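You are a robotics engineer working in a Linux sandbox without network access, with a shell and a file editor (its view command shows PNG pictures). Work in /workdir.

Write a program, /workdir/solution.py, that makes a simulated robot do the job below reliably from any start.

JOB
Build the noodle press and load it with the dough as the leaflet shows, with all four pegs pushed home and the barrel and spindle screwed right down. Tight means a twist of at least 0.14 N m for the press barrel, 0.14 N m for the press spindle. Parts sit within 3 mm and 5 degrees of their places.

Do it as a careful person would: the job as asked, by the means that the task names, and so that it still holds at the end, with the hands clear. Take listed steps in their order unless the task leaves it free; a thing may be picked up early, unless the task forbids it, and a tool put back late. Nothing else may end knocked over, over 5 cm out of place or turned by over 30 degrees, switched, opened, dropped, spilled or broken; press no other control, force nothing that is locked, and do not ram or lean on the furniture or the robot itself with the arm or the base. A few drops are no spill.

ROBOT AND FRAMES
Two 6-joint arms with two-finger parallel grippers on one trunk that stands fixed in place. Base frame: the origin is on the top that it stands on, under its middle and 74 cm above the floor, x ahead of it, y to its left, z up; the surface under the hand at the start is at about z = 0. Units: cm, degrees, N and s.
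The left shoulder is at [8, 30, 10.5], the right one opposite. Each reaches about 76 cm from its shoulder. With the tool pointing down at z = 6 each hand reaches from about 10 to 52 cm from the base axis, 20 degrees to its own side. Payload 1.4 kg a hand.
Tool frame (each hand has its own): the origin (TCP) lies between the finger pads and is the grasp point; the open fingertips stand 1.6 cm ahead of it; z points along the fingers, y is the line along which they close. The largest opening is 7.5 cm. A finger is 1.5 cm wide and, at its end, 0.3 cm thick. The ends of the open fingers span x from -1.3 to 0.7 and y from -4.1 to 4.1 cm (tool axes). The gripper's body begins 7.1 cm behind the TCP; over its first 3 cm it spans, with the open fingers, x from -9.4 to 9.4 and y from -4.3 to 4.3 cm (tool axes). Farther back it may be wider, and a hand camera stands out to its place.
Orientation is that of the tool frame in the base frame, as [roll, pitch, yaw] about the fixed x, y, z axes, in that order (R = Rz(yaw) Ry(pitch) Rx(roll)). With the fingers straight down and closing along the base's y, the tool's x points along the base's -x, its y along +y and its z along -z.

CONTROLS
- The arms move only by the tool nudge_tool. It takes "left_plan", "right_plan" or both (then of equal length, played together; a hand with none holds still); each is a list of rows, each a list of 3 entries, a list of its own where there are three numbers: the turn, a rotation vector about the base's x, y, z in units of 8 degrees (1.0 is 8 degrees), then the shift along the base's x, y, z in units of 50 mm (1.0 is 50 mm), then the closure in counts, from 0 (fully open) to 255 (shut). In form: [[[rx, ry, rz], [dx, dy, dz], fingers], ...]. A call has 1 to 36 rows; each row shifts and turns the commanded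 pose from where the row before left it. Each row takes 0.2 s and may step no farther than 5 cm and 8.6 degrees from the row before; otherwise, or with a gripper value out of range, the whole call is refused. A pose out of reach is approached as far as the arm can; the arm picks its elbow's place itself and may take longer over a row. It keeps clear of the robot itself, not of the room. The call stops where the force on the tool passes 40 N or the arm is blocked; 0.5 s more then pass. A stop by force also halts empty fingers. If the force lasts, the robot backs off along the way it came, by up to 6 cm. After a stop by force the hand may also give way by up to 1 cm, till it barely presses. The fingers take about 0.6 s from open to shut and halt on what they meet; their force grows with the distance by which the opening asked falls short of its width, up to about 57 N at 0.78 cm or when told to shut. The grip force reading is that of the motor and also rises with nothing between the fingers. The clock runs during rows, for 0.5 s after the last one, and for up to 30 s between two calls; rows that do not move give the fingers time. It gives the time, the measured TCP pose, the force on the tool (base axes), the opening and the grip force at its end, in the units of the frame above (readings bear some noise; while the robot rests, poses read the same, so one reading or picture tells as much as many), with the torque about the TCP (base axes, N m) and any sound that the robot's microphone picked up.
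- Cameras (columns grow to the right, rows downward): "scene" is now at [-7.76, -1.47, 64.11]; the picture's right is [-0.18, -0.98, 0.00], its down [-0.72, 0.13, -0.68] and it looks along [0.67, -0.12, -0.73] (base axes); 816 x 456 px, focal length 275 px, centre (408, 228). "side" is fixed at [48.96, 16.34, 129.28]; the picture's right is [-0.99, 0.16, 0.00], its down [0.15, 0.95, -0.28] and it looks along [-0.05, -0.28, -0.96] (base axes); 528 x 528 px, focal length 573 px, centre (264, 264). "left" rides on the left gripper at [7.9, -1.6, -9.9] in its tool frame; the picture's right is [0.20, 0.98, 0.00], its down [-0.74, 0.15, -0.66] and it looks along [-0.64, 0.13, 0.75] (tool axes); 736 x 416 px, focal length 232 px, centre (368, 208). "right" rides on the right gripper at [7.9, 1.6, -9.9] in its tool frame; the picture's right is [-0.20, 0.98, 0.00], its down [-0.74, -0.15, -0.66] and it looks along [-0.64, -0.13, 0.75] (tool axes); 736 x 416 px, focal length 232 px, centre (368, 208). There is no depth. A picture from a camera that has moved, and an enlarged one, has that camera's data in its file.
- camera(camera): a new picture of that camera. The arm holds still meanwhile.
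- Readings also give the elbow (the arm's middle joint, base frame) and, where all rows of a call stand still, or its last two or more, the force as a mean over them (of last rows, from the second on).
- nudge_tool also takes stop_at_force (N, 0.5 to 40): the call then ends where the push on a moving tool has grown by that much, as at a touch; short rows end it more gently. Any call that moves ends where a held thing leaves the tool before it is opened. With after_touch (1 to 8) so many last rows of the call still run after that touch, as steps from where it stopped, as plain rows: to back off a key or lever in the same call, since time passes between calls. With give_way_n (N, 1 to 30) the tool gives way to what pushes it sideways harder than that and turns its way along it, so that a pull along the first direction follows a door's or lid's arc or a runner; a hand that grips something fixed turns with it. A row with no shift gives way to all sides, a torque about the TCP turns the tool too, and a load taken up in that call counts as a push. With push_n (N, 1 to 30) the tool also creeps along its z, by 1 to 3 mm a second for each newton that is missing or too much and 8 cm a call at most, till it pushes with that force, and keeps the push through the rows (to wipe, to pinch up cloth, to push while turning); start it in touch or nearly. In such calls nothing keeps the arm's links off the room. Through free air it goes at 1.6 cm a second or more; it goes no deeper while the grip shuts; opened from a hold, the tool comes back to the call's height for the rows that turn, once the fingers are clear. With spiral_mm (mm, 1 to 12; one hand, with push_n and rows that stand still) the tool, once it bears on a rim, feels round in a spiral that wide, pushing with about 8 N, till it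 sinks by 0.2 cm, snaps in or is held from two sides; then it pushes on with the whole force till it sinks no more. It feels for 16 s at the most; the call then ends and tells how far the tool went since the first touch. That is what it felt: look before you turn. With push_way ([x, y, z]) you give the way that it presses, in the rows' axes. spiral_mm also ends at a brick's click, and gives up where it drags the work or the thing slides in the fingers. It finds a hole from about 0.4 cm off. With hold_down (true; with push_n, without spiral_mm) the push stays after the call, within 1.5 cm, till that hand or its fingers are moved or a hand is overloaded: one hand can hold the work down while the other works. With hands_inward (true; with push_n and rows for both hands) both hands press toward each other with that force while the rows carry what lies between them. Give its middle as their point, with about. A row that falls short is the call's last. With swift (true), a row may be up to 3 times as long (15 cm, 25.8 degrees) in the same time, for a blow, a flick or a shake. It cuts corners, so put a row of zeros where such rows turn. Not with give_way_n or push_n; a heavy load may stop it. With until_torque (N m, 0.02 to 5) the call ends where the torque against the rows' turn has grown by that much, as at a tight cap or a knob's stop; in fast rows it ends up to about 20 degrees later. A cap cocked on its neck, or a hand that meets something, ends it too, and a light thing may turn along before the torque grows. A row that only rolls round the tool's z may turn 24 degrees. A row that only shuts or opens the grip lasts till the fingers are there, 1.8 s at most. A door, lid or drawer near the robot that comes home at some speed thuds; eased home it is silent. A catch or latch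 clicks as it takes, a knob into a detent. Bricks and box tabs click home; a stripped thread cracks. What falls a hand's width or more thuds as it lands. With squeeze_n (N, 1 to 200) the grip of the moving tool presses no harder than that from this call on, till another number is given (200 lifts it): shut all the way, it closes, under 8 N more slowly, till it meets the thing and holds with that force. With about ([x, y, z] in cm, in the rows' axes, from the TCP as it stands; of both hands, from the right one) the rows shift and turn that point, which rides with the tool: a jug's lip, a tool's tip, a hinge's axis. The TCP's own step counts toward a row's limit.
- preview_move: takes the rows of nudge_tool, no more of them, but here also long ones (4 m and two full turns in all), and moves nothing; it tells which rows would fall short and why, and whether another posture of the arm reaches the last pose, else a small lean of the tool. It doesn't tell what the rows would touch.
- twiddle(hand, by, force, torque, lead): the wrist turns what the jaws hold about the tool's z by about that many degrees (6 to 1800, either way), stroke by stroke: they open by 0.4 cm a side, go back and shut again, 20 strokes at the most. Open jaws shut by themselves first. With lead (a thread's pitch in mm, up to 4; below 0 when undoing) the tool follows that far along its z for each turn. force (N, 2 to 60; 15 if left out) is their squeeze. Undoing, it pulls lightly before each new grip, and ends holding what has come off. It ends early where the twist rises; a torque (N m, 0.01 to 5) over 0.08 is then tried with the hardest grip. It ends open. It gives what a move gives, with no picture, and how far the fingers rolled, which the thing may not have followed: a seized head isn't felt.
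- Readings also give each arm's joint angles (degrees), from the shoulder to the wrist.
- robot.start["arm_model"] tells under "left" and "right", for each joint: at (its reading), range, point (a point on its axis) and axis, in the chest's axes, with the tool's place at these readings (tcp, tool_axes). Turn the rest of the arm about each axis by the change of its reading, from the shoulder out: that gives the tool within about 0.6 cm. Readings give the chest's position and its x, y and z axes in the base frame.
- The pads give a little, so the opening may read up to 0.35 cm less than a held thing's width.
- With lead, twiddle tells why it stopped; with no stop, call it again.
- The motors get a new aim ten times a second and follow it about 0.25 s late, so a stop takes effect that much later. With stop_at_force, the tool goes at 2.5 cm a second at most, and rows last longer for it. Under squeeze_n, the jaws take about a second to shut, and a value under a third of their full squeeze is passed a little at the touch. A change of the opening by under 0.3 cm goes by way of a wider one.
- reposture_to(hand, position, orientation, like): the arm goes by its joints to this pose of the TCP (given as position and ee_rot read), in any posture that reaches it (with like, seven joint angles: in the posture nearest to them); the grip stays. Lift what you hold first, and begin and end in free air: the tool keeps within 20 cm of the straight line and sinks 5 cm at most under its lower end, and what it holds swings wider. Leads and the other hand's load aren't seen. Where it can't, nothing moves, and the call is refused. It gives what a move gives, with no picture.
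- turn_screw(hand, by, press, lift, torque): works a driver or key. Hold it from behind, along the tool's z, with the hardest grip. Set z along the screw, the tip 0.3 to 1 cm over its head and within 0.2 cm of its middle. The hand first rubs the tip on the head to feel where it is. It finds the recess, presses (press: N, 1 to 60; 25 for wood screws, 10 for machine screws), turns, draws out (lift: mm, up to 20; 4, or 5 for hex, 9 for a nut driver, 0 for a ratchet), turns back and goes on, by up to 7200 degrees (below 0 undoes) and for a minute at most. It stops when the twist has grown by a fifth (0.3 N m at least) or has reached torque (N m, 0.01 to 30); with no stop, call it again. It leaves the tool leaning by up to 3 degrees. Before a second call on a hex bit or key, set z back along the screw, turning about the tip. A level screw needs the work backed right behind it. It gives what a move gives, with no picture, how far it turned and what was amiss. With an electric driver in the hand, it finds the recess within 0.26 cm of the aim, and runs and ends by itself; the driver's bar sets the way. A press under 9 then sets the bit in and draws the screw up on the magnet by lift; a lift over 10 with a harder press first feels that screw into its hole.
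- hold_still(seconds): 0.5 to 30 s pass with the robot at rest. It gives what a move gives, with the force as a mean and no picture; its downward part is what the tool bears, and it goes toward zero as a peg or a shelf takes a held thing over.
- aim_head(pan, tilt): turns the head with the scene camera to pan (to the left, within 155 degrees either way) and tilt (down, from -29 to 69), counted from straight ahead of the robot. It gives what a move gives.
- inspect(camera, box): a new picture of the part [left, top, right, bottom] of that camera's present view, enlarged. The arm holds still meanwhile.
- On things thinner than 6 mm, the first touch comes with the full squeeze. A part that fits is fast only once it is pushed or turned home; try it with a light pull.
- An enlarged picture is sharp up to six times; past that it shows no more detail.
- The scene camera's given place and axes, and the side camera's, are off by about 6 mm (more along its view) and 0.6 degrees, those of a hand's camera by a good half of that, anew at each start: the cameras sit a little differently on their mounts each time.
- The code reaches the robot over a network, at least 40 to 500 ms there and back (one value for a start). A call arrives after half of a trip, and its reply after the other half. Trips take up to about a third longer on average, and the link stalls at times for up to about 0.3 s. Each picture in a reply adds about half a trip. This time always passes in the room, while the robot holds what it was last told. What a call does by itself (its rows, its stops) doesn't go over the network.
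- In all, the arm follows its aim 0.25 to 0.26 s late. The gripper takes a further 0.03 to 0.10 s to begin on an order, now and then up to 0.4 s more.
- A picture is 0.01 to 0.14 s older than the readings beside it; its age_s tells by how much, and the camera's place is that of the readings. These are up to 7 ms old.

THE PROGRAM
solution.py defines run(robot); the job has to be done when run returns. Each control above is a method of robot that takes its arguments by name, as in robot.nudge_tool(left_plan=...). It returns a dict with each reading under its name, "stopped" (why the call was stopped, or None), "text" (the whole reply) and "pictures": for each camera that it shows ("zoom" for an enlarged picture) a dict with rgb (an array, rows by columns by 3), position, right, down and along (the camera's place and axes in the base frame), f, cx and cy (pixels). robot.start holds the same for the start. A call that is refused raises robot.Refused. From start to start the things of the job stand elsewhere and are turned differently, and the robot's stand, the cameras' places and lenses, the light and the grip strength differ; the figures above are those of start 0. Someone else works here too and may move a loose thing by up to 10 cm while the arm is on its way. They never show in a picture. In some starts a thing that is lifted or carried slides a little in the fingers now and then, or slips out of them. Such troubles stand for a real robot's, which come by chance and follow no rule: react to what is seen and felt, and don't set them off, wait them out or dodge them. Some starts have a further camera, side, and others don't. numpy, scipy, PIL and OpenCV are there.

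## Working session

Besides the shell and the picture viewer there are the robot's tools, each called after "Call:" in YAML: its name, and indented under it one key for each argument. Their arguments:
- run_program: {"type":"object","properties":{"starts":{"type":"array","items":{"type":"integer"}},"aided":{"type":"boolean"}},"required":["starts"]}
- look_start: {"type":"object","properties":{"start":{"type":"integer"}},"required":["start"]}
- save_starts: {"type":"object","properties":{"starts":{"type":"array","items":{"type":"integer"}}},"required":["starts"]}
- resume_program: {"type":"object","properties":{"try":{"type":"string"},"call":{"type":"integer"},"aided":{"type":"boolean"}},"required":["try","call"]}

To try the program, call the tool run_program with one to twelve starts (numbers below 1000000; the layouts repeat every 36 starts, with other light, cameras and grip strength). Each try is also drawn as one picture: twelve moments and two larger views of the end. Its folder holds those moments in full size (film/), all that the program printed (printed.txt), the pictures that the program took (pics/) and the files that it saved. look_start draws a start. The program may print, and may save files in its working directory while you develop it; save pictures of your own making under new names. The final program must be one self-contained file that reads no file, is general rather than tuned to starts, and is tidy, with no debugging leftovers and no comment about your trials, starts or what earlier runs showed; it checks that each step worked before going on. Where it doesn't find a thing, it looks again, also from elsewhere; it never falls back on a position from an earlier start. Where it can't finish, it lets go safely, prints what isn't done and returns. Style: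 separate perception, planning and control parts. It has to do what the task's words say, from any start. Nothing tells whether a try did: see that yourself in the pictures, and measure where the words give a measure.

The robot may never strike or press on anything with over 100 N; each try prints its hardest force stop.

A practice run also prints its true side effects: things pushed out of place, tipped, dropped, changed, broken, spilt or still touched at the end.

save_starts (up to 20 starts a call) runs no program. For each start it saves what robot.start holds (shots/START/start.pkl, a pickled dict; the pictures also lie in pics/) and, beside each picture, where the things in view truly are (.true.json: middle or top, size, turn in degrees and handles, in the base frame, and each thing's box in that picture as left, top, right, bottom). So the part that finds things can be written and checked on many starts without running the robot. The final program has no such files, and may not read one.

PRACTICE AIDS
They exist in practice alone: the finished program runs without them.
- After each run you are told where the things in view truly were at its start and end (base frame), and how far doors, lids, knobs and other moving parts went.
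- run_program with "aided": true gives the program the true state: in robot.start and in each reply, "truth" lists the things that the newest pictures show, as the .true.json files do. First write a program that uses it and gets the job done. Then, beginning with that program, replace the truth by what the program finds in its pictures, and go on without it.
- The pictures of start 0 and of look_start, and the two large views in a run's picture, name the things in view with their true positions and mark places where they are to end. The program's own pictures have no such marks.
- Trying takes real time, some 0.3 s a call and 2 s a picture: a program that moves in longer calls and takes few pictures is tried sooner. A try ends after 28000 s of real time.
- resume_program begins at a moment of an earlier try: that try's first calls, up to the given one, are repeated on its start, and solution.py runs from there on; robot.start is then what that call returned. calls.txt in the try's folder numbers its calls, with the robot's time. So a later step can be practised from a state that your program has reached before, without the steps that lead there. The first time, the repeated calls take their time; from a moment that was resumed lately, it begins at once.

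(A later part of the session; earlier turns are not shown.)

```bash
cd /workdir; cat src/52_holds* src/54_planner*
```

```text
# ======================================================================
# Planning: how to hold a part, and where to put it
# ======================================================================

# A hold: the tool's pose on the part, the part's pose, and where the empty hand comes from or leaves to.
Hold = namedtuple('Hold', 'cost grip tool part back')
FINGER_GAP = 0.9
BACK_OFF = 4.5
HOVER = 2.2         # the base is carried so high
STANDOFF = 1.2      # a part waits so far from the press before it goes in


def opening_for(width, gap=FINGER_GAP):
    return np.minimum(width + 2 * gap, OPEN)


def best_holds(room, grips, poses, way, shunned, gap=FINGER_GAP, extra=0.0):
    """For each grip the best hold on a part at one of poses, from which it can be shifted along way.

    Holds near the shunned poses of the tool, at which something has gone wrong, cost more."""
    tools = poses @ np.array([grip.pose for grip in grips])[:, None]
    poses = np.broadcast_to(poses, tools.shape)
    widths = np.array([grip.width for grip in grips])[:, None] + np.zeros(tools.shape[:2])

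    def add(cost, moved_tools, opening, share):
        alive = np.isfinite(cost)
        cost = cost.copy()
        if alive.any():
            cost[alive] += share * room.cost(moved_tools[alive], opening[alive])
        return cost

    cost = add(np.zeros(widths.shape) + extra, tools, opening_for(widths, gap), 1.0)
    for T in shunned:
        cost += 2.5 * ((np.linalg.norm(tools[..., :3, 3] - T[:3, 3], axis=-1) < 7)
                       & (np.sum(tools[..., :3, :3] * T[:3, :3], (-1, -2)) > 1 + 2 * np.cos(14 * RAD)))
    for offset in way:
        cost = add(cost, shift(offset) @ tools, widths, 0.7 / len(way))
    backward = -tools[..., :3, 2]
    options = []
    level_way = unit(backward * [1, 1, 0] + 0.1 * UP)
    for direction, lean, price in ((backward, 0, 0.0), (UP + 0 * backward, 0, 0.1), (level_way, 10, 0.2)):
        option = np.where(np.sum(direction * backward, -1) < 0.55, np.inf, cost + price)
        back, half_way = (shift(share * BACK_OFF * direction) @ tools @ rot_y(-share * lean) for share in (1, 0.5))
        for stop in (back, half_way):
            option = add(option, stop, opening_for(widths, gap), 0.25)
        options.append((option, back))
    costs, backs = (np.array(values) for values in zip(*options))
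    holds = []
    for g, grip in enumerate(grips):
        option, p = np.unravel_index(costs[:, g].argmin(), costs[:, g].shape)
        holds.append(Hold(costs[option, g, p], grip, tools[g, p], poses[g, p], backs[option, g, p]))
    return holds


def lift_for(kind):
    return {POST: 3.5, BASE: HOVER}.get(kind, 2.5)


ASKEW = np.array(list(itertools.product((0, -15, 15, -28, 28), (0, -10, 10))))      # degrees of turn and of lean


def askew_poses(grip):
    """Poses beside a peg's own from which the shutting fingers turn it into this grip."""
    pad, across = apply(grip.pose, (0.1, 0, 0.9)), np.cross(grip.pose[:3, 1], UP)
    rise = np.abs(np.sin(ASKEW[:, 1] * RAD)) * (grip.width / 2 + 1.2)
    return shift(np.outer(rise, UP)) @ turned_about(pad, UP, ASKEW[:, 0]) @ turned_about(pad, across, ASKEW[:, 1])


def holds_on_table(model, bodies, kind, T, grips, shunned=(), askew=False):
    """The holds for picking a part up at T, or for putting it down there."""
    floor = apply(T, kind.shape.vertices())[:, 2].min()
    room = Room(model, bodies, [(kind.shape, T)], floor)
    poses = np.array([askew_poses(grip) for grip in grips]) if askew else kind.turns
    extra = np.abs(ASKEW) @ (0.03, 0.12) if askew else 0.0
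    return best_holds(room, grips, T @ poses, [lift_for(kind) * UP], shunned, extra=extra)


def holds_at_seat(model, bodies, press, seat, grips, shunned=()):
    """The holds for bringing a part to its seat."""
    entry = press[:3, :3] @ seat.entry
    T = shift(seat.drop * entry) @ press @ seat.pose
    span = seat.travel + STANDOFF - seat.drop
    way = np.outer(np.linspace(0, span, int(span / 4) + 2)[1:], entry)
    room = Room(model, bodies, [(seat.kind.shape, T)])
    return best_holds(room, grips, T @ seat.kind.turns, way, shunned, 0.5)


# A move: an arm takes a part by a hold; put is where it sets it down for a new grip, if it has to.
Move = namedtuple('Move', 'cost arm part take put')
# A turning: each stroke begins with the grip at this heading on the press and turns clockwise by span.
Turning = namedtuple('Turning', 'cost arm grip heading span')


def heading_for_bar(bar, first):
    """The heading at or just after first at which the fingers close on the spindle's knob or on its bar's ends."""
    knob = first - max(0.0, (first - bar + 12) % 180 - 24)
    ends = first - max(0.0, (first - bar + 95) % 180 - 5)
    return max(knob, ends)


def total(hold):
    return hold.cost + hold.grip.cost


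def gap_to_base(poses, points):
    """About the least level gap between points and a base, for many poses or many sets of points."""
    local = np.abs(apply(inverse(poses), points))
    return np.maximum(local[..., 0] - 11.5, local[..., 1] - 5.5).min(-1)


def feasible(holds, count):
    return sorted((hold for hold in holds if np.isfinite(hold.cost)), key=total)[:count]


def least_cost(holds_by_arm):
    return min((total(hold) for holds in holds_by_arm.values() for hold in holds), default=np.inf)


class Planner:
    """Chooses the press's site, and the arm and the grip for each part."""
    PARK = np.r_[-30, FOLDED]
    REGRIP = 3.5      # what it costs to put a part down and take it anew

    def __init__(self, world, arms):
        self.world, self.arms = world, arms
        self.site = None
        self.reserved = None      # poses of the base that no part may be set down near
        self.shunned = []         # poses of a tool at which something has gone wrong in this step

    def bodies(self, arm, without=()):
        """What is in an arm's way while the other one is parked."""
        other, = (one for one in self.arms if one is not arm)
        return self.world.bodies(without) + [(arm_shape(other.model, self.PARK), ORIGIN)]

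    def on_table(self, arm, part, T, grips, askew=False):
        return holds_on_table(arm.model, self.bodies(arm, [part]), part.kind, T, grips, self.shunned, askew)

    def takes(self, part):
        """For each arm the handiest holds on a part that is to be set down elsewhere."""
        grips, askew = part.kind.grips + part.kind.spare, part.kind is PEG and part.upright()
        return {arm: feasible(self.on_table(arm, part, part.T, grips, askew), 6) for arm in self.arms}

    def at_seat(self, arm, seat, grips):
        return holds_at_seat(arm.model, self.bodies(arm), self.world.one(BASE).T, seat, grips, self.shunned)

    def choose_site(self):
        """A place for the base between the trays, at which the arms can do every step."""
        base, trays = self.world.one(BASE), self.world.trays()
        sites = np.array([shift(x, y, 0) @ rot_z(90 + 0.7 * azimuth((x - 6, y)) + turn)
                          for x in np.arange(29, 42, 1.5) for y in np.arange(-16, 24, 1.0)
                          for turn in (-30, -20, -10, 0, 10, 20, 30)])
        skins = apply(sites, BASE.skin)
        x, y = sites[:, 0, 3], sites[:, 1, 3]
        turn = np.arctan2(sites[:, 1, 0], sites[:, 0, 0]) / RAD - 90 - 0.7 * np.arctan2(y, x - 6) / RAD
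        gap = Obstacles([(tray.shape, tray.T) for tray in trays]).gap(skins)
        cost = ((x - 34) / 3.5) ** 2 + (y / 9) ** 2 + (turn / 12) ** 2 + 0.5 * (3 - gap) ** 2
        cost[(gap < 0.8) | (self.world.floor_at(skins).max(1) > 0)] = np.inf
        for part in self.world.things:
            if part.kind in KIT and part is not base:
                cost += 1.5 * self.crowds_site(sites, part)
        best = np.inf, None
        for _ in range(14):
            k = cost.argmin()
            if np.isinf(cost[k]) or cost[k] > best[0] - 6:
                break
            work = self.work_at(sites[k])
            best = min(best, (0.5 * cost[k] + work, sites[k]), key=lambda pair: pair[0])
            cost[(np.hypot(x - x[k], y - y[k]) < 2.5) & (abs(turn - turn[k]) < 5)] = np.inf
        if best[1] is None:
            raise Stuck('there is no place on the table at which the arms can build the press')
        self.site = best[1]

    @staticmethod
    def crowds_site(sites, part):
        """Whether a part is in the way of a press at each of these sites."""
        return gap_to_base(sites, apply(part.T, part.kind.skin)) < (1.5 if part.kind is POST else 3.0)

    def in_the_way(self, way):
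        """The parts that the base would come too near on a way, or at its end."""
        found = []
        for part in self.world.things:
            if part.kind in KIT and part.kind is not BASE:
                gaps = gap_to_base(way, apply(part.T, part.kind.skin))
                if gaps.min() < min(1.5, gaps[0] - 0.2) or self.crowds_site(way[-1], part):
                    found.append(part)
        return found

    def way_for_base(self):
        """Level poses that lead the base to the site, past as few parts as may be."""
        base = self.world.one(BASE)
        start = shift(*base.T[:2, 3], 0) @ rot_z(yaw_of(base.T))
        fixed = Obstacles(self.world.bodies([thing for thing in self.world.things if thing.kind in KIT]))
        turn = wrap(yaw_of(self.site) - yaw_of(start), 180)
        middle = (start[:3, 3] + self.site[:3, 3]) / 2
        best = np.inf, None
        for turn, aside, share in itertools.product((turn, turn - np.copysign(180, turn)), grid((-8, -8), (8, 8), 4),
                                                    (0.5, 0, 1)):
            via = shift(middle + aside) @ rot_z(yaw_of(start) + share * turn)
            goal = shift(self.site[:3, 3]) @ rot_z(yaw_of(start) + turn)
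            way = np.r_[start[None], straight(start, via, 2), straight(via, goal, 2)]
            cost = 0.1 * length(aside) + 0.02 * abs(turn) + 0.3 * abs(share - 0.5)
            if abs(turn) < 115 and cost < best[0]:
                gaps = fixed.gap(apply(shift(HOVER * UP) @ way, BASE.skin))
                cost += 30 * (gaps.min() < min(0.7, gaps[0] - 0.2))
                cost += sum(30 if part.kind is POST else 2 for part in self.in_the_way(way))
                best = min(best, (cost, way), key=lambda pair: pair[0])
        self.reserved = best[1]
        return best[1]

    def move_along(self, way):
        """The move that brings the base farthest along a way; it is put down on the last of the poses given."""
        base = self.world.one(BASE)
        flat = self.world.floor_at(apply(way, BASE.skin)).max(1) == 0
        best = Move(np.inf, None, base, None, None)
        for arm in self.arms:
            room = Room(arm.model, self.bodies(arm, [base]))
            for take in feasible(self.on_table(arm, base, base.T, BASE.grips), 120):
                tools = way @ inverse(base.T) @ take.tool
                costs = np.maximum(room.reach_cost(tools)[1], room.reach_cost(shift(HOVER * UP) @ tools)[1])
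                ends = np.flatnonzero(np.isfinite(np.cumsum(costs)) & flat)
                if len(ends) and ends[-1] > 0:
                    end = ends[-1] + 1
                    cost = total(take) + costs[:end].max() + (end < len(way)) * (4 + 6 * (1 - end / len(way)))
                    if cost < best.cost:
                        cost += room.cost(shift(0.5 * HOVER * UP) @ tools[:end], OPEN).max()
                        best = min(best, Move(cost, arm, base, take, way[:end]), key=lambda move: move.cost)
        if np.isinf(best.cost):
            raise Stuck('no arm can bring the base between the arms')
        return best

    def work_at(self, site):
        """How awkward all steps together are with the base at a site, even if it turns a little there."""
        world = World()
        world.things = self.world.trays() + [Thing(BASE, site)]
        trial, work = Planner(world, self.arms), 0.0
        for seat in LEAFLET_ORDER:
            for turn in (-5, 2, 0) if seat.kind is BEAM else (0,):
                world.one(BASE).T = site @ rot_z(turn)
                work += min(total(hold) for arm in self.arms for hold in trial.at_seat(arm, seat, seat.kind.grips))
            world.set_seat(seat, seat.pose)
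            try:
                work += total(trial.pinch_for(seat)[1]) if seat.kind is PEG else 0
                work += trial.turning_for(seat).cost - 2 if seat.kind in TURNING_GRIPS else 0
            except Stuck:
                return np.inf
            if np.isinf(work):
                break
        return work

    def spots(self, part, away_from_site=1.5):
        """Poses at which a part could stand free, and how tight it is there."""
        kind = part.kind
        places = grid((6, -56), (62, 56), 3.5)
        yaws = np.arange(0, kind.period or 1, 20)
        poses = (shift(places)[:, None] @ rot_z(yaws)).reshape(-1, 4, 4)
        floors = self.world.floor_at(apply(poses, kind.skin))
        poses[:, 2, 3] = floors.max(1)
        skins = apply(poses, kind.skin)
        gap = Obstacles(self.world.bodies([part])).gap(skins)
        from_site = gap_to_base(self.site, skins)
        from_way = np.min([gap_to_base(T, skins) for T in self.reserved], 0)
        free = (np.ptp(floors, axis=1) == 0) & (gap > 1.0) & (from_site > away_from_site) & (from_way > 2.2)
        return poses[free], (0.4 * (3 - gap) + 2 * np.exp(-from_site / 6))[free]

    def reach_costs(self, arm, kind, poses, holds):
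        """For each hold's grip and each pose, a first guess at the cost from the arm's reach alone."""
        turns = kind.turns[::2] if len(kind.turns) > 2 else kind.turns
        room = Room(arm.model, [])
        return np.array([total(hold) + room.reach_cost(poses[:, None] @ turns @ hold.grip.pose)[1].min(1)
                         for hold in holds]).reshape(len(holds), len(poses))

    def regrip(self, part, takes, gives, away_from_site=1.5):
        """The best move that takes a part by one of takes, and sets it down for one of gives."""
        poses, cost = self.spots(part, away_from_site)
        cost = cost + 0.01 * np.linalg.norm(poses[:, :3, 3] - part.T[:3, 3], axis=1)
        guess = cost.copy()
        for holds in (takes, gives):
            guess += np.concatenate([self.reach_costs(arm, part.kind, poses, holds[arm]) for arm in holds]
                                    + [np.full((1, len(poses)), np.inf)]).min(0)
        best = Move(np.inf, None, part, None, None)
        for tried in range(70):
            k = guess.argmin()
            if np.isinf(guess[k]) or (tried > 12 and guess[k] > best.cost - 1.0):
                break
            guess += 0.25 * (np.linalg.norm(poses[:, :3, 3] - poses[k, :3, 3], axis=1) < 6)
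            guess[k] = np.inf
            put, again = (min(((total(a) + b.cost, arm, a, b) for arm in holds if holds[arm] for a, b in
                               zip(holds[arm], self.on_table(arm, part, poses[k], [h.grip for h in holds[arm]]))),
                              key=lambda option: option[0]) for holds in (takes, gives))
            if put[0] + again[0] + cost[k] < best.cost:
                best = Move(put[0] + again[0] + cost[k], put[1], part, put[2], poses[k])
        return best

    def spot_for(self, arm):
        """A place near by at which an arm can set down the part that it holds."""
        part = arm.held
        poses, cost = self.spots(part, -20 if part.kind is BASE else 1.5)
        cost = cost + 0.05 * np.linalg.norm(poses[:, :3, 3] - arm.tool[:3, 3], axis=1)
        cost += self.reach_costs(arm, part.kind, poses, [Hold(0, arm.grip, None, None, None)])[0]
        for k in np.argsort(cost)[:80]:
            if np.isfinite(self.on_table(arm, part, poses[k], [arm.grip])[0].cost):
                return poses[k]
        raise Stuck('there is no place to set the %s down' % part.kind.name)

    def next_move(self, parts, gives):
        """The first move toward having one of parts in a hand by one of the grips of gives."""
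        best = min((Move(total(take) + give.cost, arm, part, take, None) for part in parts for arm in gives
                    for take, give in zip(self.on_table(arm, part, part.T, part.kind.grips), gives[arm])),
                   key=lambda move: move.cost)
        ends = {arm: feasible(gives[arm], 4) for arm in gives}
        if best.cost > least_cost(ends) + self.REGRIP:
            takes = {part: self.takes(part) for part in parts}
            for part in sorted(parts, key=lambda part: least_cost(takes[part]))[:2]:
                move = self.regrip(part, takes[part], ends)
                best = min(best, move._replace(cost=move.cost + self.REGRIP - 1.5), key=lambda move: move.cost)
        if np.isinf(best.cost):
            raise Stuck('no arm can take the %s and bring it to its place' % parts[0].kind.name)
        return best

    def move_to_seat(self, seat):
        parts = self.world.all(seat.kind)
        if not parts:
            raise Stuck('the %s is not found' % seat.name)
        return self.next_move(parts, {arm: self.at_seat(arm, seat, seat.kind.grips) for arm in self.arms})

    def pinch_for(self, seat):
        """The arm and the hold for pushing a peg home."""
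        T = self.world.one(BASE).T @ seat.pose
        options = [(arm, hold) for arm in self.arms
                   for hold in best_holds(Room(arm.model, self.bodies(arm)), PINCHES, T[None], [], self.shunned)]
        arm, hold = min(options, key=lambda option: total(option[1]))
        if np.isinf(hold.cost):
            raise Stuck('no arm can push the %s home' % seat.name)
        return arm, hold

    def turning_for(self, seat):
        """The best way to screw a part down, stroke by stroke."""
        kind, step = seat.kind, 7.5
        places = self.world.one(BASE).T @ shift(np.outer((0, seat.drop), UP)) @ seat.pose
        headings = np.arange(0, 360, step)
        options = []
        for arm in self.arms:
            room = Room(arm.model, self.bodies(arm, [seat]), [(kind.shape, places[1])])
            for grip in TURNING_GRIPS[kind]:
                tools = places[:, None] @ rot_z(headings) @ grip.pose
                costs = room.cost(tools.reshape(-1, 4, 4), opening_for(grip.width, 0.6)).reshape(2, -1).max(0)
                for span in (105, 97.5, 90) if kind is SPINDLE else (60, 52.5, 45):
                    worst = np.max([np.roll(costs, k) for k in range(int(span / step) + 1)], 0)
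                    k = worst.argmin()
                    options.append(Turning(worst[k] + grip.cost + 120 / span, arm, grip, headings[k], span))
        best = min(options, key=lambda option: option.cost)
        if np.isinf(best.cost):
            raise Stuck('no arm can screw the %s down' % seat.name)
        return best

    def move_off_site(self, part):
        """A move that sets a part down away from the site, handy for its own step."""
        seat = next(seat for seat in LEAFLET_ORDER if seat.kind is part.kind)
        gives = {arm: feasible(holds_at_seat(arm.model, [], self.site, seat, part.kind.grips), 6) for arm in self.arms}
        move = self.regrip(part, self.takes(part), gives, 4.5)
        if np.isinf(move.cost):
            raise Stuck('the %s cannot be moved out of the way' % part.kind.name)
        return move

    def lookouts(self, arm):
        """Postures all round the arm's foot, high over the table, from which to search it."""
        places = [(arm.linkage.foot * [1, 1, 0] + radius * rot_z(bearing)[:3, 0] + 16 * UP, bearing)
                  for radius in (21, 30, 40) for bearing in np.arange(-100, 101, 20)]
        tools = [hand_at(place, bearing + turn, 10) for place, bearing in places for turn in (0, -70, 70)]
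        return self.roomy(arm, np.array(tools))

    def roomy(self, arm, tools):
        """The postures for those poses of the tool that are far from all things, the easiest first."""
        room = Room(arm.model, self.bodies(arm))
        q, cost = room.reach_cost(tools)
        q, cost = q[np.isfinite(cost)], (cost + 0.03 * np.arange(len(cost)))[np.isfinite(cost)]
        if not len(q):
            return q
        roomy = np.all(room.leeway(q, OPEN, None) > [2.9, 8], 1)
        return q[roomy][np.argsort(cost[roomy])]

    def viewpoints(self, arm, target, variant):
        """Postures high over the table from which the hand camera sees a point, the roomiest first."""
        foot = arm.linkage.foot
        tilt, swing, roll, aside = ((8, 0, 0, 0), (22, 14, 30, 25), (15, -14, -30, -25), (30, 0, 0, 40))[variant]
        tools = []
        for radius, extra in itertools.product((22, 27, 33), (0, -12, 12, -30, 30)):
            place = foot + radius * rot_z(azimuth(target - foot) + aside + extra)[:3, 0]
            place[2] = 14 + tilt / 5
            tools.append(hand_at(place, azimuth(target - place), tilt) @ rot_x(swing) @ rot_z(roll))
        return self.roomy(arm, np.array(tools))
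```

```bash
cd /workdir; cat src/60_arm* dev/harness.py; cat dev/k.py dev/l.sh dev/off.py
```

```text
# ======================================================================
# Control: one arm
# ======================================================================

class Mishap(Exception):
    """Something went otherwise than planned; a new look and another try may mend it."""

    def __init__(self, text, suspect=None):
        super().__init__(text)
        self.suspect = suspect      # a thing that isn't where it was thought to be


class Arm:
    """Moves an arm to true poses, making up for the lag of its joints."""
    ROW = np.array([3.8, 6.5, 12.0])      # cm, degrees of the tool and degrees of a joint in a row at full pace
    GIVE = np.array([0.72, 0.72, 0.72, 5.7, 5.7, 5.7])      # degrees that a joint gives for each N m

    def __init__(self, robot, side):
        self.robot, self.side, self.model = robot, side, ArmModel(side)
        self.linkage = self.model.linkage
        self.q = None
        self.read(robot.start)
        self.command = self.linkage.tool(self.q)
        self.aim = self.q                   # the posture last asked for
        self.sense = np.zeros(6)            # the way that each joint last turned
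        self.friction = np.array([0.22, 0.3, 0.25, 0.4, 0.27, 0.27])
        self.trim = np.zeros(6)
        self.fingers = 0
        self.held = None                    # a thing whose pose is given in the tool's frame
        self.grip = None
        self.fingers_seen = False

    def read(self, reply):
        roll, pitch, yaw = reply[self.side + '_ee_rot']
        q = self.linkage.solve(shift(reply[self.side + '_position']) @ rot_z(yaw) @ rot_y(pitch) @ rot_x(roll))
        if not np.isfinite(q).all():
            q = np.delete(reply[self.side + '_joint angles'], 2)
        if self.q is not None:
            self.model.travel(self.q, q)
        self.q, self.opening = q, reply[self.side + '_opening']
        self.torque = np.array(reply[self.side + '_wrist_torque'])

    @property
    def tool(self):
        return self.model.tool(self.q)

    def carry(self, thing):
        self.held = thing
        self.model.load = thing.kind.weight if thing else 0.0

    def load_points(self):
        return apply(self.held.T, self.held.kind.skin) if self.held else None

    def droop(self, q):
        return self.GIVE * (self.linkage.gravity(q, self.model.load) - self.linkage.gravity(q, 0.0))

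    def send(self, commands, **options):
        """Plays commanded poses, one to a row. A few rows that the robot cuts short are passed over."""
        patience = 4
        while len(commands):
            commands = self.within_rows(commands)
            some = commands[:36]
            steps = step_between(np.r_[self.command[None], some[:-1]], some)
            rows = [[(step[:3] / (8 * RAD)).tolist(), (step[3:] / 5).tolist(), self.fingers] for step in steps]
            reply = self.robot.nudge_tool(**{self.side + '_plan': rows}, **options)
            self.read(reply)
            stopped, short = reply['stopped'], re.search(r'out of reach.*?row (\d+)', reply['text'])
            self.command = self.linkage.tool(self.q - self.droop(self.q)) if stopped or short else some[-1]
            commands = commands[int(short[1]) + 1 if short else 36:]
            patience -= bool(short)
            if short and not (patience and len(commands)):
                stopped = 'the arm fell short of a pose'
            if self.held and (self.opening < self.grip.width - self.held.kind.give - 1.0 or 'left the tool' in (stopped or '')):
                self.carry(None)
                stopped = stopped or 'the part has left the fingers'
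            if stopped:
                self.aim, self.trim, self.sense = self.q, np.zeros(6), np.zeros(6)
                self.command = self.linkage.tool(self.q - self.droop(self.q))
                raise Mishap(stopped)

    def timed(self, postures, pace):
        """Postures for rows along a chain of postures, starting and ending gently."""
        fine = np.concatenate([np.linspace(a, b, int(np.abs(b - a).max() / 2) + 1, endpoint=False)
                               for a, b in zip(postures, postures[1:])] + [postures[-1:]])
        tools = self.linkage.tool(fine)
        steps = step_between(tools[:-1], tools[1:])
        sizes = np.c_[np.linalg.norm(steps[:, 3:], axis=1), np.linalg.norm(steps[:, :3], axis=1) / RAD,
                      np.abs(np.diff(fine, axis=0)).max(1)]
        clock = np.r_[0, np.cumsum((sizes / self.ROW).max(1) / pace + 1e-9)]
        for count in itertools.count(1):
            speeds = np.minimum(1, np.minimum(np.arange(1, count + 1), np.arange(count, 0, -1)) / 3.5)
            if speeds.sum() >= clock[-1]:
                times = np.cumsum(speeds) * clock[-1] / speeds.sum()
                return np.stack([np.interp(times, clock, column) for column in fine.T], 1)

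    def follow(self, postures, pace=1.0, free=True, **options):
        """Goes through postures. free says that the move ends touching nothing, so that its lag tells something."""
        start = self.aim
        rows = self.timed(np.r_[start[None], postures], pace)
        lags, anchor = [], start
        for q in rows:
            turned = np.abs(q - anchor) > 0.07
            self.sense = np.where(turned, np.sign(q - anchor), self.sense)
            anchor = np.where(turned, q, anchor)
            lags.append(self.friction * self.sense + self.trim * np.exp(-(length(q - start) / 25) ** 2))
        self.trim = lags[-1] - self.friction * self.sense
        self.aim = rows[-1]
        commands = self.linkage.tool(rows + lags - self.droop(rows))
        self.send(np.r_[commands, commands[-1:]], **options)
        if free:
            miss, far = self.aim - self.q, np.abs(self.aim - start) > 2
            lesson = np.clip(0.2 * miss * self.sense, -0.06, 0.06) * far
            self.friction = np.clip(self.friction + lesson, 0.08, 0.9)
            unexplained = miss - np.clip(0.5 * miss, -0.2, 0.2)
            self.trim = np.clip(self.trim + unexplained - lesson * self.sense, -3, 3)

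    def within_rows(self, commands):
        """The commands, with poses put between those that lie too far apart for one row."""
        chain = np.r_[self.command[None], commands]
        steps = step_between(chain[:-1], chain[1:])
        counts = np.maximum(np.linalg.norm(steps[:, 3:], axis=1) / 4.9, np.linalg.norm(steps[:, :3], axis=1) / RAD / 8.4)
        return np.concatenate([moved(T, np.outer(np.arange(1, n + 1) / n, step))
                               for T, step, n in zip(chain, steps, counts.astype(int) + 1)])

    def trace(self, poses, pace=0.4, free=True, **options):
        """Moves the tool through true poses."""
        postures = self.model.solve(poses)
        if np.any(self.linkage.margin(postures) < -3):
            raise Mishap('a pose is out of reach')
        self.follow(postures, pace, free, **options)

    def slide(self, T, pace=0.4, free=True, **options):
        """Moves the tool straight to a true pose."""
        self.trace(straight(self.model.tool(self.aim), T), pace, free, **options)

    def shake_loose(self):
        """Rocks the joints less and less, which leaves them in the middle of their friction's play."""
        swing = np.outer((1, -0.8, 0.6, -0.45, 0.3, -0.15, 0, 0), (2 * self.friction + 0.2) * (1, 1, -1, 1, 1, 1))
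        self.sense = np.zeros(6)
        self.send(self.linkage.tool(self.aim + self.trim - self.droop(self.aim) + swing))
        self.trim = np.clip(self.trim + 0.8 * (self.aim - self.q), -3, 3)

    def settle(self, T, tolerance=0.1, tries=3):
        """Slides to a pose in free air, and corrects what the joints' friction leaves over."""
        self.slide(T)
        for _ in range(tries):
            if self.off(T) < tolerance:
                break
            self.shake_loose()

    def off(self, T):
        """How far the fingers, and what they hold, are from where they would be with the tool at T."""
        points = np.array([(0, -3, 1), (0, 3, 1)])
        if self.held:
            points = np.r_[points, apply(self.held.T, self.held.shape.vertices())]
        return np.linalg.norm(apply(self.tool, points) - apply(T, points), axis=1).max()

    def set_opening(self, opening):
        """The fingers take this opening during the next move."""
        self.fingers = int(round(255 * (1 - min(opening, OPEN) / OPEN)))

    def open(self, opening):
        self.set_opening(opening)
        self.send(np.array([self.command] * 2))

    def shut(self, squeeze):
        self.fingers = 255
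        for _ in range(4):
            before = self.opening
            self.send(np.array([self.command] * 3), squeeze_n=squeeze)
            if squeeze > 8 or abs(self.opening - before) < 0.05:
                break


# ---- dev harness ----
import pickle as _pk, time as _tm, os as _os, traceback as _tb, builtins as _bi
np.set_printoptions(precision=2,suppress=True,linewidth=220)
cv2.setNumThreads(1)
_LOG=open('log.txt','w'); _T0=_tm.time(); _ST=dict(calls=0,time=0,last=None,pic=0)
def log(*a): _LOG.write('#%d t%.0f '%(_ST['calls'],_ST['time'])+' '.join(('%.2f'%x if isinstance(x,(float,np.floating)) else str(x)) for x in a)+'\n'); _LOG.flush()
def ps(T): return '(%.2f %.2f %.2f y%.1f t%.1f)'%(*T[:3,3],yaw_of(T),tilt_of(T))
def dv(A,B): s=step_between(A,B); return '[%.2f %.2f %.2f | %.1f %.1f %.1f]'%(*s[3:],*(s[:3]/RAD))
class Rob:
    def __init__(s,r): s.r=r; s.start=r.start; s.Refused=r.Refused; _ST['last']=r.start; _ST['time']=r.start['time']
    def __getattr__(s,n):
        def f(**k):
            out=getattr(s.r,n)(**k); _ST['calls']+=1
            if 'time' in out: _ST['time']=out['time']
            if 'left_position' in out: _ST['last']=out
            if out.get('truth'): _ST['truth']=out['truth']
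            if out.get('stopped'): log('STOPPED',out['stopped'])
            snd=[l for l in out.get('text','').split('\n') if 'sound' in l.lower() or 'hear' in l.lower()]
            snd+=[l for l in out.get('text','').split('\n') if l and not l.startswith(('left_','right_','time','chest','head','left joints allow','right joints allow','{'))]
            if snd and n=='nudge_tool': log('TEXT',snd)
            return out
        return f
def wrapm(cls,name,after=None,before=None):
    f=getattr(cls,name)
    def g(self,*a,**k):
        if before: before(self,*a,**k)
        t=_tm.process_time(); r=f(self,*a,**k)
        if after: after(self,r,_tm.process_time()-t,*a,**k)
        return r
    setattr(cls,name,g)
def _fl(self,r,dt,postures,pace=1.0,free=True,**k):
    L=_ST['last']; log('   mv',self.side[0],'free' if free else 'CONT',ps(self.tool),'miss',dv(self.model.tool(self.aim),self.tool),'F',L[self.side+'_wrist_force'],'M',L[self.side+'_wrist_torque'],'op %.2f'%self.opening,k or '')
wrapm(Arm,'follow',_fl)
wrapm(Arm,'shut',lambda s,r,dt,*a: log('   shut',s.side,a,s.opening,_ST['last'][s.side+'_finger_force']))
_FITS=[]; _fit0=fit
def fit(sights,*a,**k):
    r=_fit0(sights,*a,**k); _FITS.extend(sights); del _FITS[:-300]; return r
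def overlay(name,views):
    ims=[]
    for v in views:
        im=v.rgb.copy(); last={}
        for s in _FITS:
            if s.view.rgb is v.rgb and hasattr(s,'points'): last[(id(s.shape),)+tuple(np.round(s.pose.T[:2,3]/3))]=s
        for s in last.values():
            if len(s.points):
                for p,w in zip(s.view.project(apply(s.pose.T,s.points)),s.support): cv2.circle(im,(int(p[0]*16),int(p[1]*16)),8,(0,255,0) if w>.5 else (255,0,255),-1,cv2.LINE_AA,4)
        ims.append(im)
    cv2.imwrite(name+'.jpg',np.concatenate(ims,1)[...,::-1],[cv2.IMWRITE_JPEG_QUALITY,92])
def _lb(self,arm,thing=None,*a,**k): _ST['b']=(arm.tool,thing.T if thing else None,arm.held.T if arm.held else None); _ST['q']=[]
def _la(self,r,dt,arm,thing=None,*a,**k):
    b=_ST['b']; n='k%04d'%_ST['calls']
    log('  LOOK',n,arm.side,r,'q',' '.join(_ST['q']),'tool',dv(b[0],arm.tool),(thing.kind.name+dv(b[1],thing.T)) if thing else '',('held '+dv(b[2],arm.held.T)) if arm.held and b[2] is not None else '','cpu %.1f'%dt)
    overlay(n,self.views)
wrapm(Eyes,'look',_la,_lb)
wrapm(Eyes,'look_from_head',lambda s,r,dt,arm,f:(_ST['q'].append('HEAD %s'%[round(x.quality(),2) for x in _FITS[-2:]]),_la(s,r,dt,arm)),lambda s,arm,f:_lb(s,arm))
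for _n in ('measure_held','place_camera','measure'):
    wrapm(Eyes,_n,(lambda n: lambda s,r,dt,*a,**k: _ST.setdefault('q',[]).append('%s=%.2f'%(n[-4:],r[0] if isinstance(r,tuple) else r)))(_n))
wrapm(Eyes,'calibrate_fingers',lambda s,r,dt,arm: log('  fingers',arm.side,r,dv(ArmModel(arm.side).mount,arm.model.mount)))
wrapm(Finder,'find',lambda s,r,dt,*a,**k: log('  FOUND',[(t.kind.name,ps(t.T)) for t in r] if len(r)<6 else len(r),'cpu %.1f'%dt))
def _mv(s,m,dt,*a): log(' PLAN',m.arm.side,m.part.kind.name,ps(m.part.T),'cost %.1f'%m.cost,'grip',[g is m.take.grip for g in m.part.kind.grips+m.part.kind.spare].index(True),'tool tilt %.0f head %.0f'%(180-tilt_of(m.take.tool),azimuth(-m.take.tool[:3,0]+m.take.tool[:3,2])),'put',ps(m.put) if m.put is not None else None,'cpu %.1f'%dt)
wrapm(Planner,'next_move',_mv); wrapm(Planner,'move_off_site',_mv)
wrapm(Planner,'choose_site',lambda s,r,dt: log(' SITE',ps(s.site),'cpu %.1f'%dt))
wrapm(Room,'route',lambda s,r,dt,*a,**k: log('   route',len(r),'cpu %.1f'%dt) if len(r)>2 else None)
_KINDS={k.name:k for k in list(KIT)+[FRAME_TRAY,FITTINGS_TRAY]}
def dump(job,name):
    th=lambda t:(t.kind.name,t.T)
    d=dict(things=[th(t) for t in job.world.things],site=job.planner.site,scene=job.eyes.scene.T if job.eyes.scene else None,calls=_ST['calls'],seated=[(s.name,T) for s,T in job.world.seated.items()],
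      arms=[dict({k:v for k,v in vars(a).items() if isinstance(v,(np.ndarray,int,float,bool))},model={k:v for k,v in vars(a.model).items() if k!='linkage'},held=th(a.held) if a.held else None,grip=tuple(a.grip) if a.grip else None) for a in job.arms])
    _pk.dump({n:(v.rgb.shape,v.f,v.centre) for n,v in job.eyes.lenses.items()},open('lenses.pkl','wb'))
    _pk.dump(d,open('st_%s.pkl'%name,'wb')); log('STATE',name,'real %.0f'%(_tm.time()-_T0))
def load(job,path):
    d=_pk.load(open(path,'rb')); mk=lambda t:Thing(_KINDS[t[0]],t[1])
    job.world.things[:]=[mk(t) for t in d['things']]; job.planner.site=d['site']; job.eyes.scene=Estimate(d['scene']); _ST['calls']=d['calls']
    for n,T in d['seated']: job.world.set_seat([s for s in LEAFLET_ORDER if s.name==n][0],T)
    S0=_pk.load(open(_os.path.dirname(path)+'/lenses.pkl','rb')) if _os.path.exists(_os.path.dirname(path)+'/lenses.pkl') else {}
    for n,(sh,f,c) in S0.items(): job.eyes.lenses[n]=View(dict(rgb=np.zeros(sh,np.uint8),f=f,cx=c[0]+.5,cy=c[1]+.5),job.eyes.scene)
    for a,x in zip(job.arms,d['arms']):
        vars(a.model).update(x.pop('model')); h=x.pop('held'); g=x.pop('grip'); vars(a).update(x); a.held=mk(h) if h else None; a.grip=Grip(*g) if g else None; pass
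def resume(job):
    "finds the saved state whose arm postures are those of robot.start"
    import glob
    if job.robot.start['time']<1: return None
    start=_os.getcwd().split('_start')[-1].split('_')[0]; best=[]
    for f in glob.glob('/workdir/runs/*_start%s*/st_*.pkl'%start):
        d=_pk.load(open(f,'rb')); best.append((round(sum(np.abs(a.q-x['q']).max() for a,x in zip(job.arms,d['arms'])),1),f))
    e,f=min(best); load(job,f); log('RESUMED',f,e); return f.split('st_')[-1][:-4]
wrapm(Job,'note',lambda s,r,dt,e: log('MISHAP',type(e).__name__,e,' < '.join(f.name for f in _tb.extract_tb(e.__traceback__)[::-1] if f.name!='g')))
wrapm(Finder,'review',lambda s,r,dt: log('  REVIEW missing',[k.name for k in s.world.missing()],'cpu %.1f'%dt) or cv2.imwrite('v%04d.jpg'%_ST['calls'],s.view.rgb[...,::-1]))
wrapm(Arm,'shake_loose',lambda s,r,dt: log('   mv shake',dv(s.model.tool(s.aim),s.tool),'off %.2f'%s.off(s.model.tool(s.aim))))
def _se(s,r,dt,arm,seat,*a): n='k%04d'%_ST['calls']; log('  CHECK',n,seat.name,'q',' '.join(_ST['q'][-3:]),dv(s.world.seated[seat],r[1]),ps(r[1])); overlay(n,s.views)
wrapm(Eyes,'look_at_seat',_se)
wrapm(Builder,'noted',lambda s,r,dt,*a: log('STROKE',*a,'w',s.stroke_width))
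wrapm(Builder,'push_in',lambda s,r,dt,f: log(' PUSHED',f.seat.name,r,'dist',f.distance()))
wrapm(Builder,'wiggle',lambda s,r,dt,f,d: log(' WIGGLE',f.seat.name,d,'dist',f.distance()))
wrapm(Planner,'move_along',lambda s,m,dt,way: log(' PLAN base',m.arm.side,'cost',m.cost,len(m.put),'of',len(way),'tilt %.0f'%(180-tilt_of(m.take.tool)),ps(way[0]),ps(way[-1]),'cpu %.1f'%dt))
import sys,cv2,numpy as np
run=sys.argv[1]; sc=1.0; ims=[]
for n in sys.argv[2:]:
    if n[0]=='x': sc=float(n[1:]); continue
    im=cv2.imread('/workdir/runs/%s/%s'%(run,('k%04d.jpg'%int(n)) if n.isdigit() else n)); ims.append(im)
w=max(i.shape[1] for i in ims); ims=[np.pad(i,((0,0),(0,w-i.shape[1]),(0,0))) for i in ims]
cv2.imwrite('/workdir/pics/a.jpg',cv2.resize(np.concatenate(ims),None,fx=sc,fy=sc,interpolation=cv2.INTER_AREA),[1,90])
#!/bin/sh
# dev/l.sh RUN_START [from-regex] : log without the plain moves
sed -n "/${2:-STATE ready\\|RESUMED}/,\$p" /workdir/runs/$1/log.txt | grep -v "${3:-  mv \\|  route\\|shut}" | cut -c1-${4:-190}
# offline: job=offline('runs/012_start4','ready')
import os,pickle,sys,time,glob
os.makedirs('/tmp/off',exist_ok=True); os.chdir('/tmp/off')
exec(''.join(open(f).read() for f in sorted(glob.glob('/workdir/src/*.py')))+open('/workdir/dev/harness.py').read())
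_LOG=sys.stdout
class _R:
    start=pickle.load(open('/workdir/shots/0/start.pkl','rb')); Refused=Exception
def offline(run,name):
    job=Job(Rob(_R())); load(job,'/workdir/%s/st_%s.pkl'%(run,name)); job.planner.reserved=job.planner.site[None] if job.planner.site is not None else None; return job
```

```bash
cd /workdir; export OMP_NUM_THREADS=1; python dev/k.py 031_start4 918 921 924 936; dev/l.sh 031_start4 | tail -30 | cut -c1-220
```

```text
#885 t1839   LOOK k0885 left True q held=0.88 mera=0.72 sure=0.87 tool [-0.06 -0.15 -0.01 | 0.0 -0.0 -0.1] base[0.14 0.15 -0.00 | -0.1 0.1 -0.1] held [-0.09 -0.02 -0.02 | 0.1 0.6 -0.1] cpu 0
#889 t1844   LOOK k0889 left True q held=0.88 mera=0.73 sure=0.87 tool [0.00 -0.01 0.00 | 0.1 0.1 0.0] base[-0.02 -0.08 0.00 | 0.0 -0.1 -0.2] held [0.00 -0.00 -0.01 | -0.0 0.2 0.1] cpu 0.1
#893 t1855  WIGGLE second upper peg 1.85 dist 1.95
#894 t1857  PUSHED second upper peg True dist 2.23
#900 t1863   CHECK k0900 second upper peg q mera=0.72 sure=0.81 sure=0.86 [0.06 -0.08 -0.04 | 1.2 -0.5 -0.3] (10.21 -0.08 23.36 y179.7 t1.3)
#900 t1863 STATE s12 real 196
#903 t1867   LOOK k0903 left True q mera=0.81 sure=0.88 tool [0.00 -0.02 -0.02 | 0.1 -0.3 -0.0] base[-0.05 0.03 0.00 | -0.0 0.2 0.2]  cpu 0.1
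#914 t1889   CHECK k0914 second upper peg q mera=0.82 sure=0.89 sure=0.90 [0.02 -0.00 -0.00 | -0.1 -0.4 -0.6] (8.02 -0.00 23.40 y179.4 t0.4)
#914 t1889 HOME 3.06
#914 t1889 STATE t12 real 218
#914 t1889  PLAN right spindle (42.65 -27.90 0.45 y147.0 t0.3) cost 0.7 grip 4 tool tilt 54 head -53 put None cpu 0.0
#918 t1897   LOOK k0918 right True q mera=0.66 sure=0.57 tool [0.05 -0.05 -0.11 | -0.2 -0.1 -0.0] spindle[-0.05 0.05 0.03 | 0.1 0.1 -10.4]  cpu 0.2
#921 t1901   LOOK k0921 right True q mera=0.63 sure=0.57 tool [0.03 0.01 0.01 | 0.1 0.2 -0.1] spindle[-0.00 0.00 0.02 | 0.0 -0.2 -11.4]  cpu 0.2
#924 t1904   LOOK k0924 right True q mera=0.67 sure=0.60 tool [0.02 0.08 0.03 | 0.1 -0.2 -0.1] spindle[-0.12 0.00 0.06 | 0.1 0.1 -11.3]  cpu 0.2
#924 t1904 MISHAP Mishap a pose is out of reach trace < slide < approach < pick < make < take_for < fit_part < insist
#933 t1911   REVIEW missing [] cpu 0.4
#933 t1911   FOUND [] cpu 0.0
#933 t1911  PLAN right spindle (42.48 -27.84 0.56 y113.9 t0.1) cost 2.9 grip 7 tool tilt 38 head -66 put (37.50 -42.00 0.00 y40.0 t0.0) cpu 1.1
#936 t1920   LOOK k0936 right True q mera=0.69 sure=0.61 tool [0.02 0.02 0.14 | 0.3 0.2 -0.1] spindle[0.17 -0.13 0.00 | -0.1 -0.2 -0.6]  cpu 0.2
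#953 t1942   REVIEW missing ['spindle'] cpu 0.3
#953 t1942   FOUND [('spindle', '(39.63 -25.79 0.66 y77.6 t81.1)')] cpu 1.9
#953 t1942 MISHAP Stuck no arm can take the spindle and bring it to its place next_move < move_to_seat < take_for < fit_part < insist
#953 t1942 Traceback (most recent call last):
  File "solution.py", line 2911, in run
    job.insist(job.fit_part,seat); dump(job,'s%02d'%k); at='s%02d'%k
    ~~~~~~~~~~^^^^^^^^^^^^^^^^^^^
  File "solution.py", line 2779, in insist
    raise Stuck(str(trouble))
<run_path>.Stuck: no arm can take the spindle and bring it to its place
```

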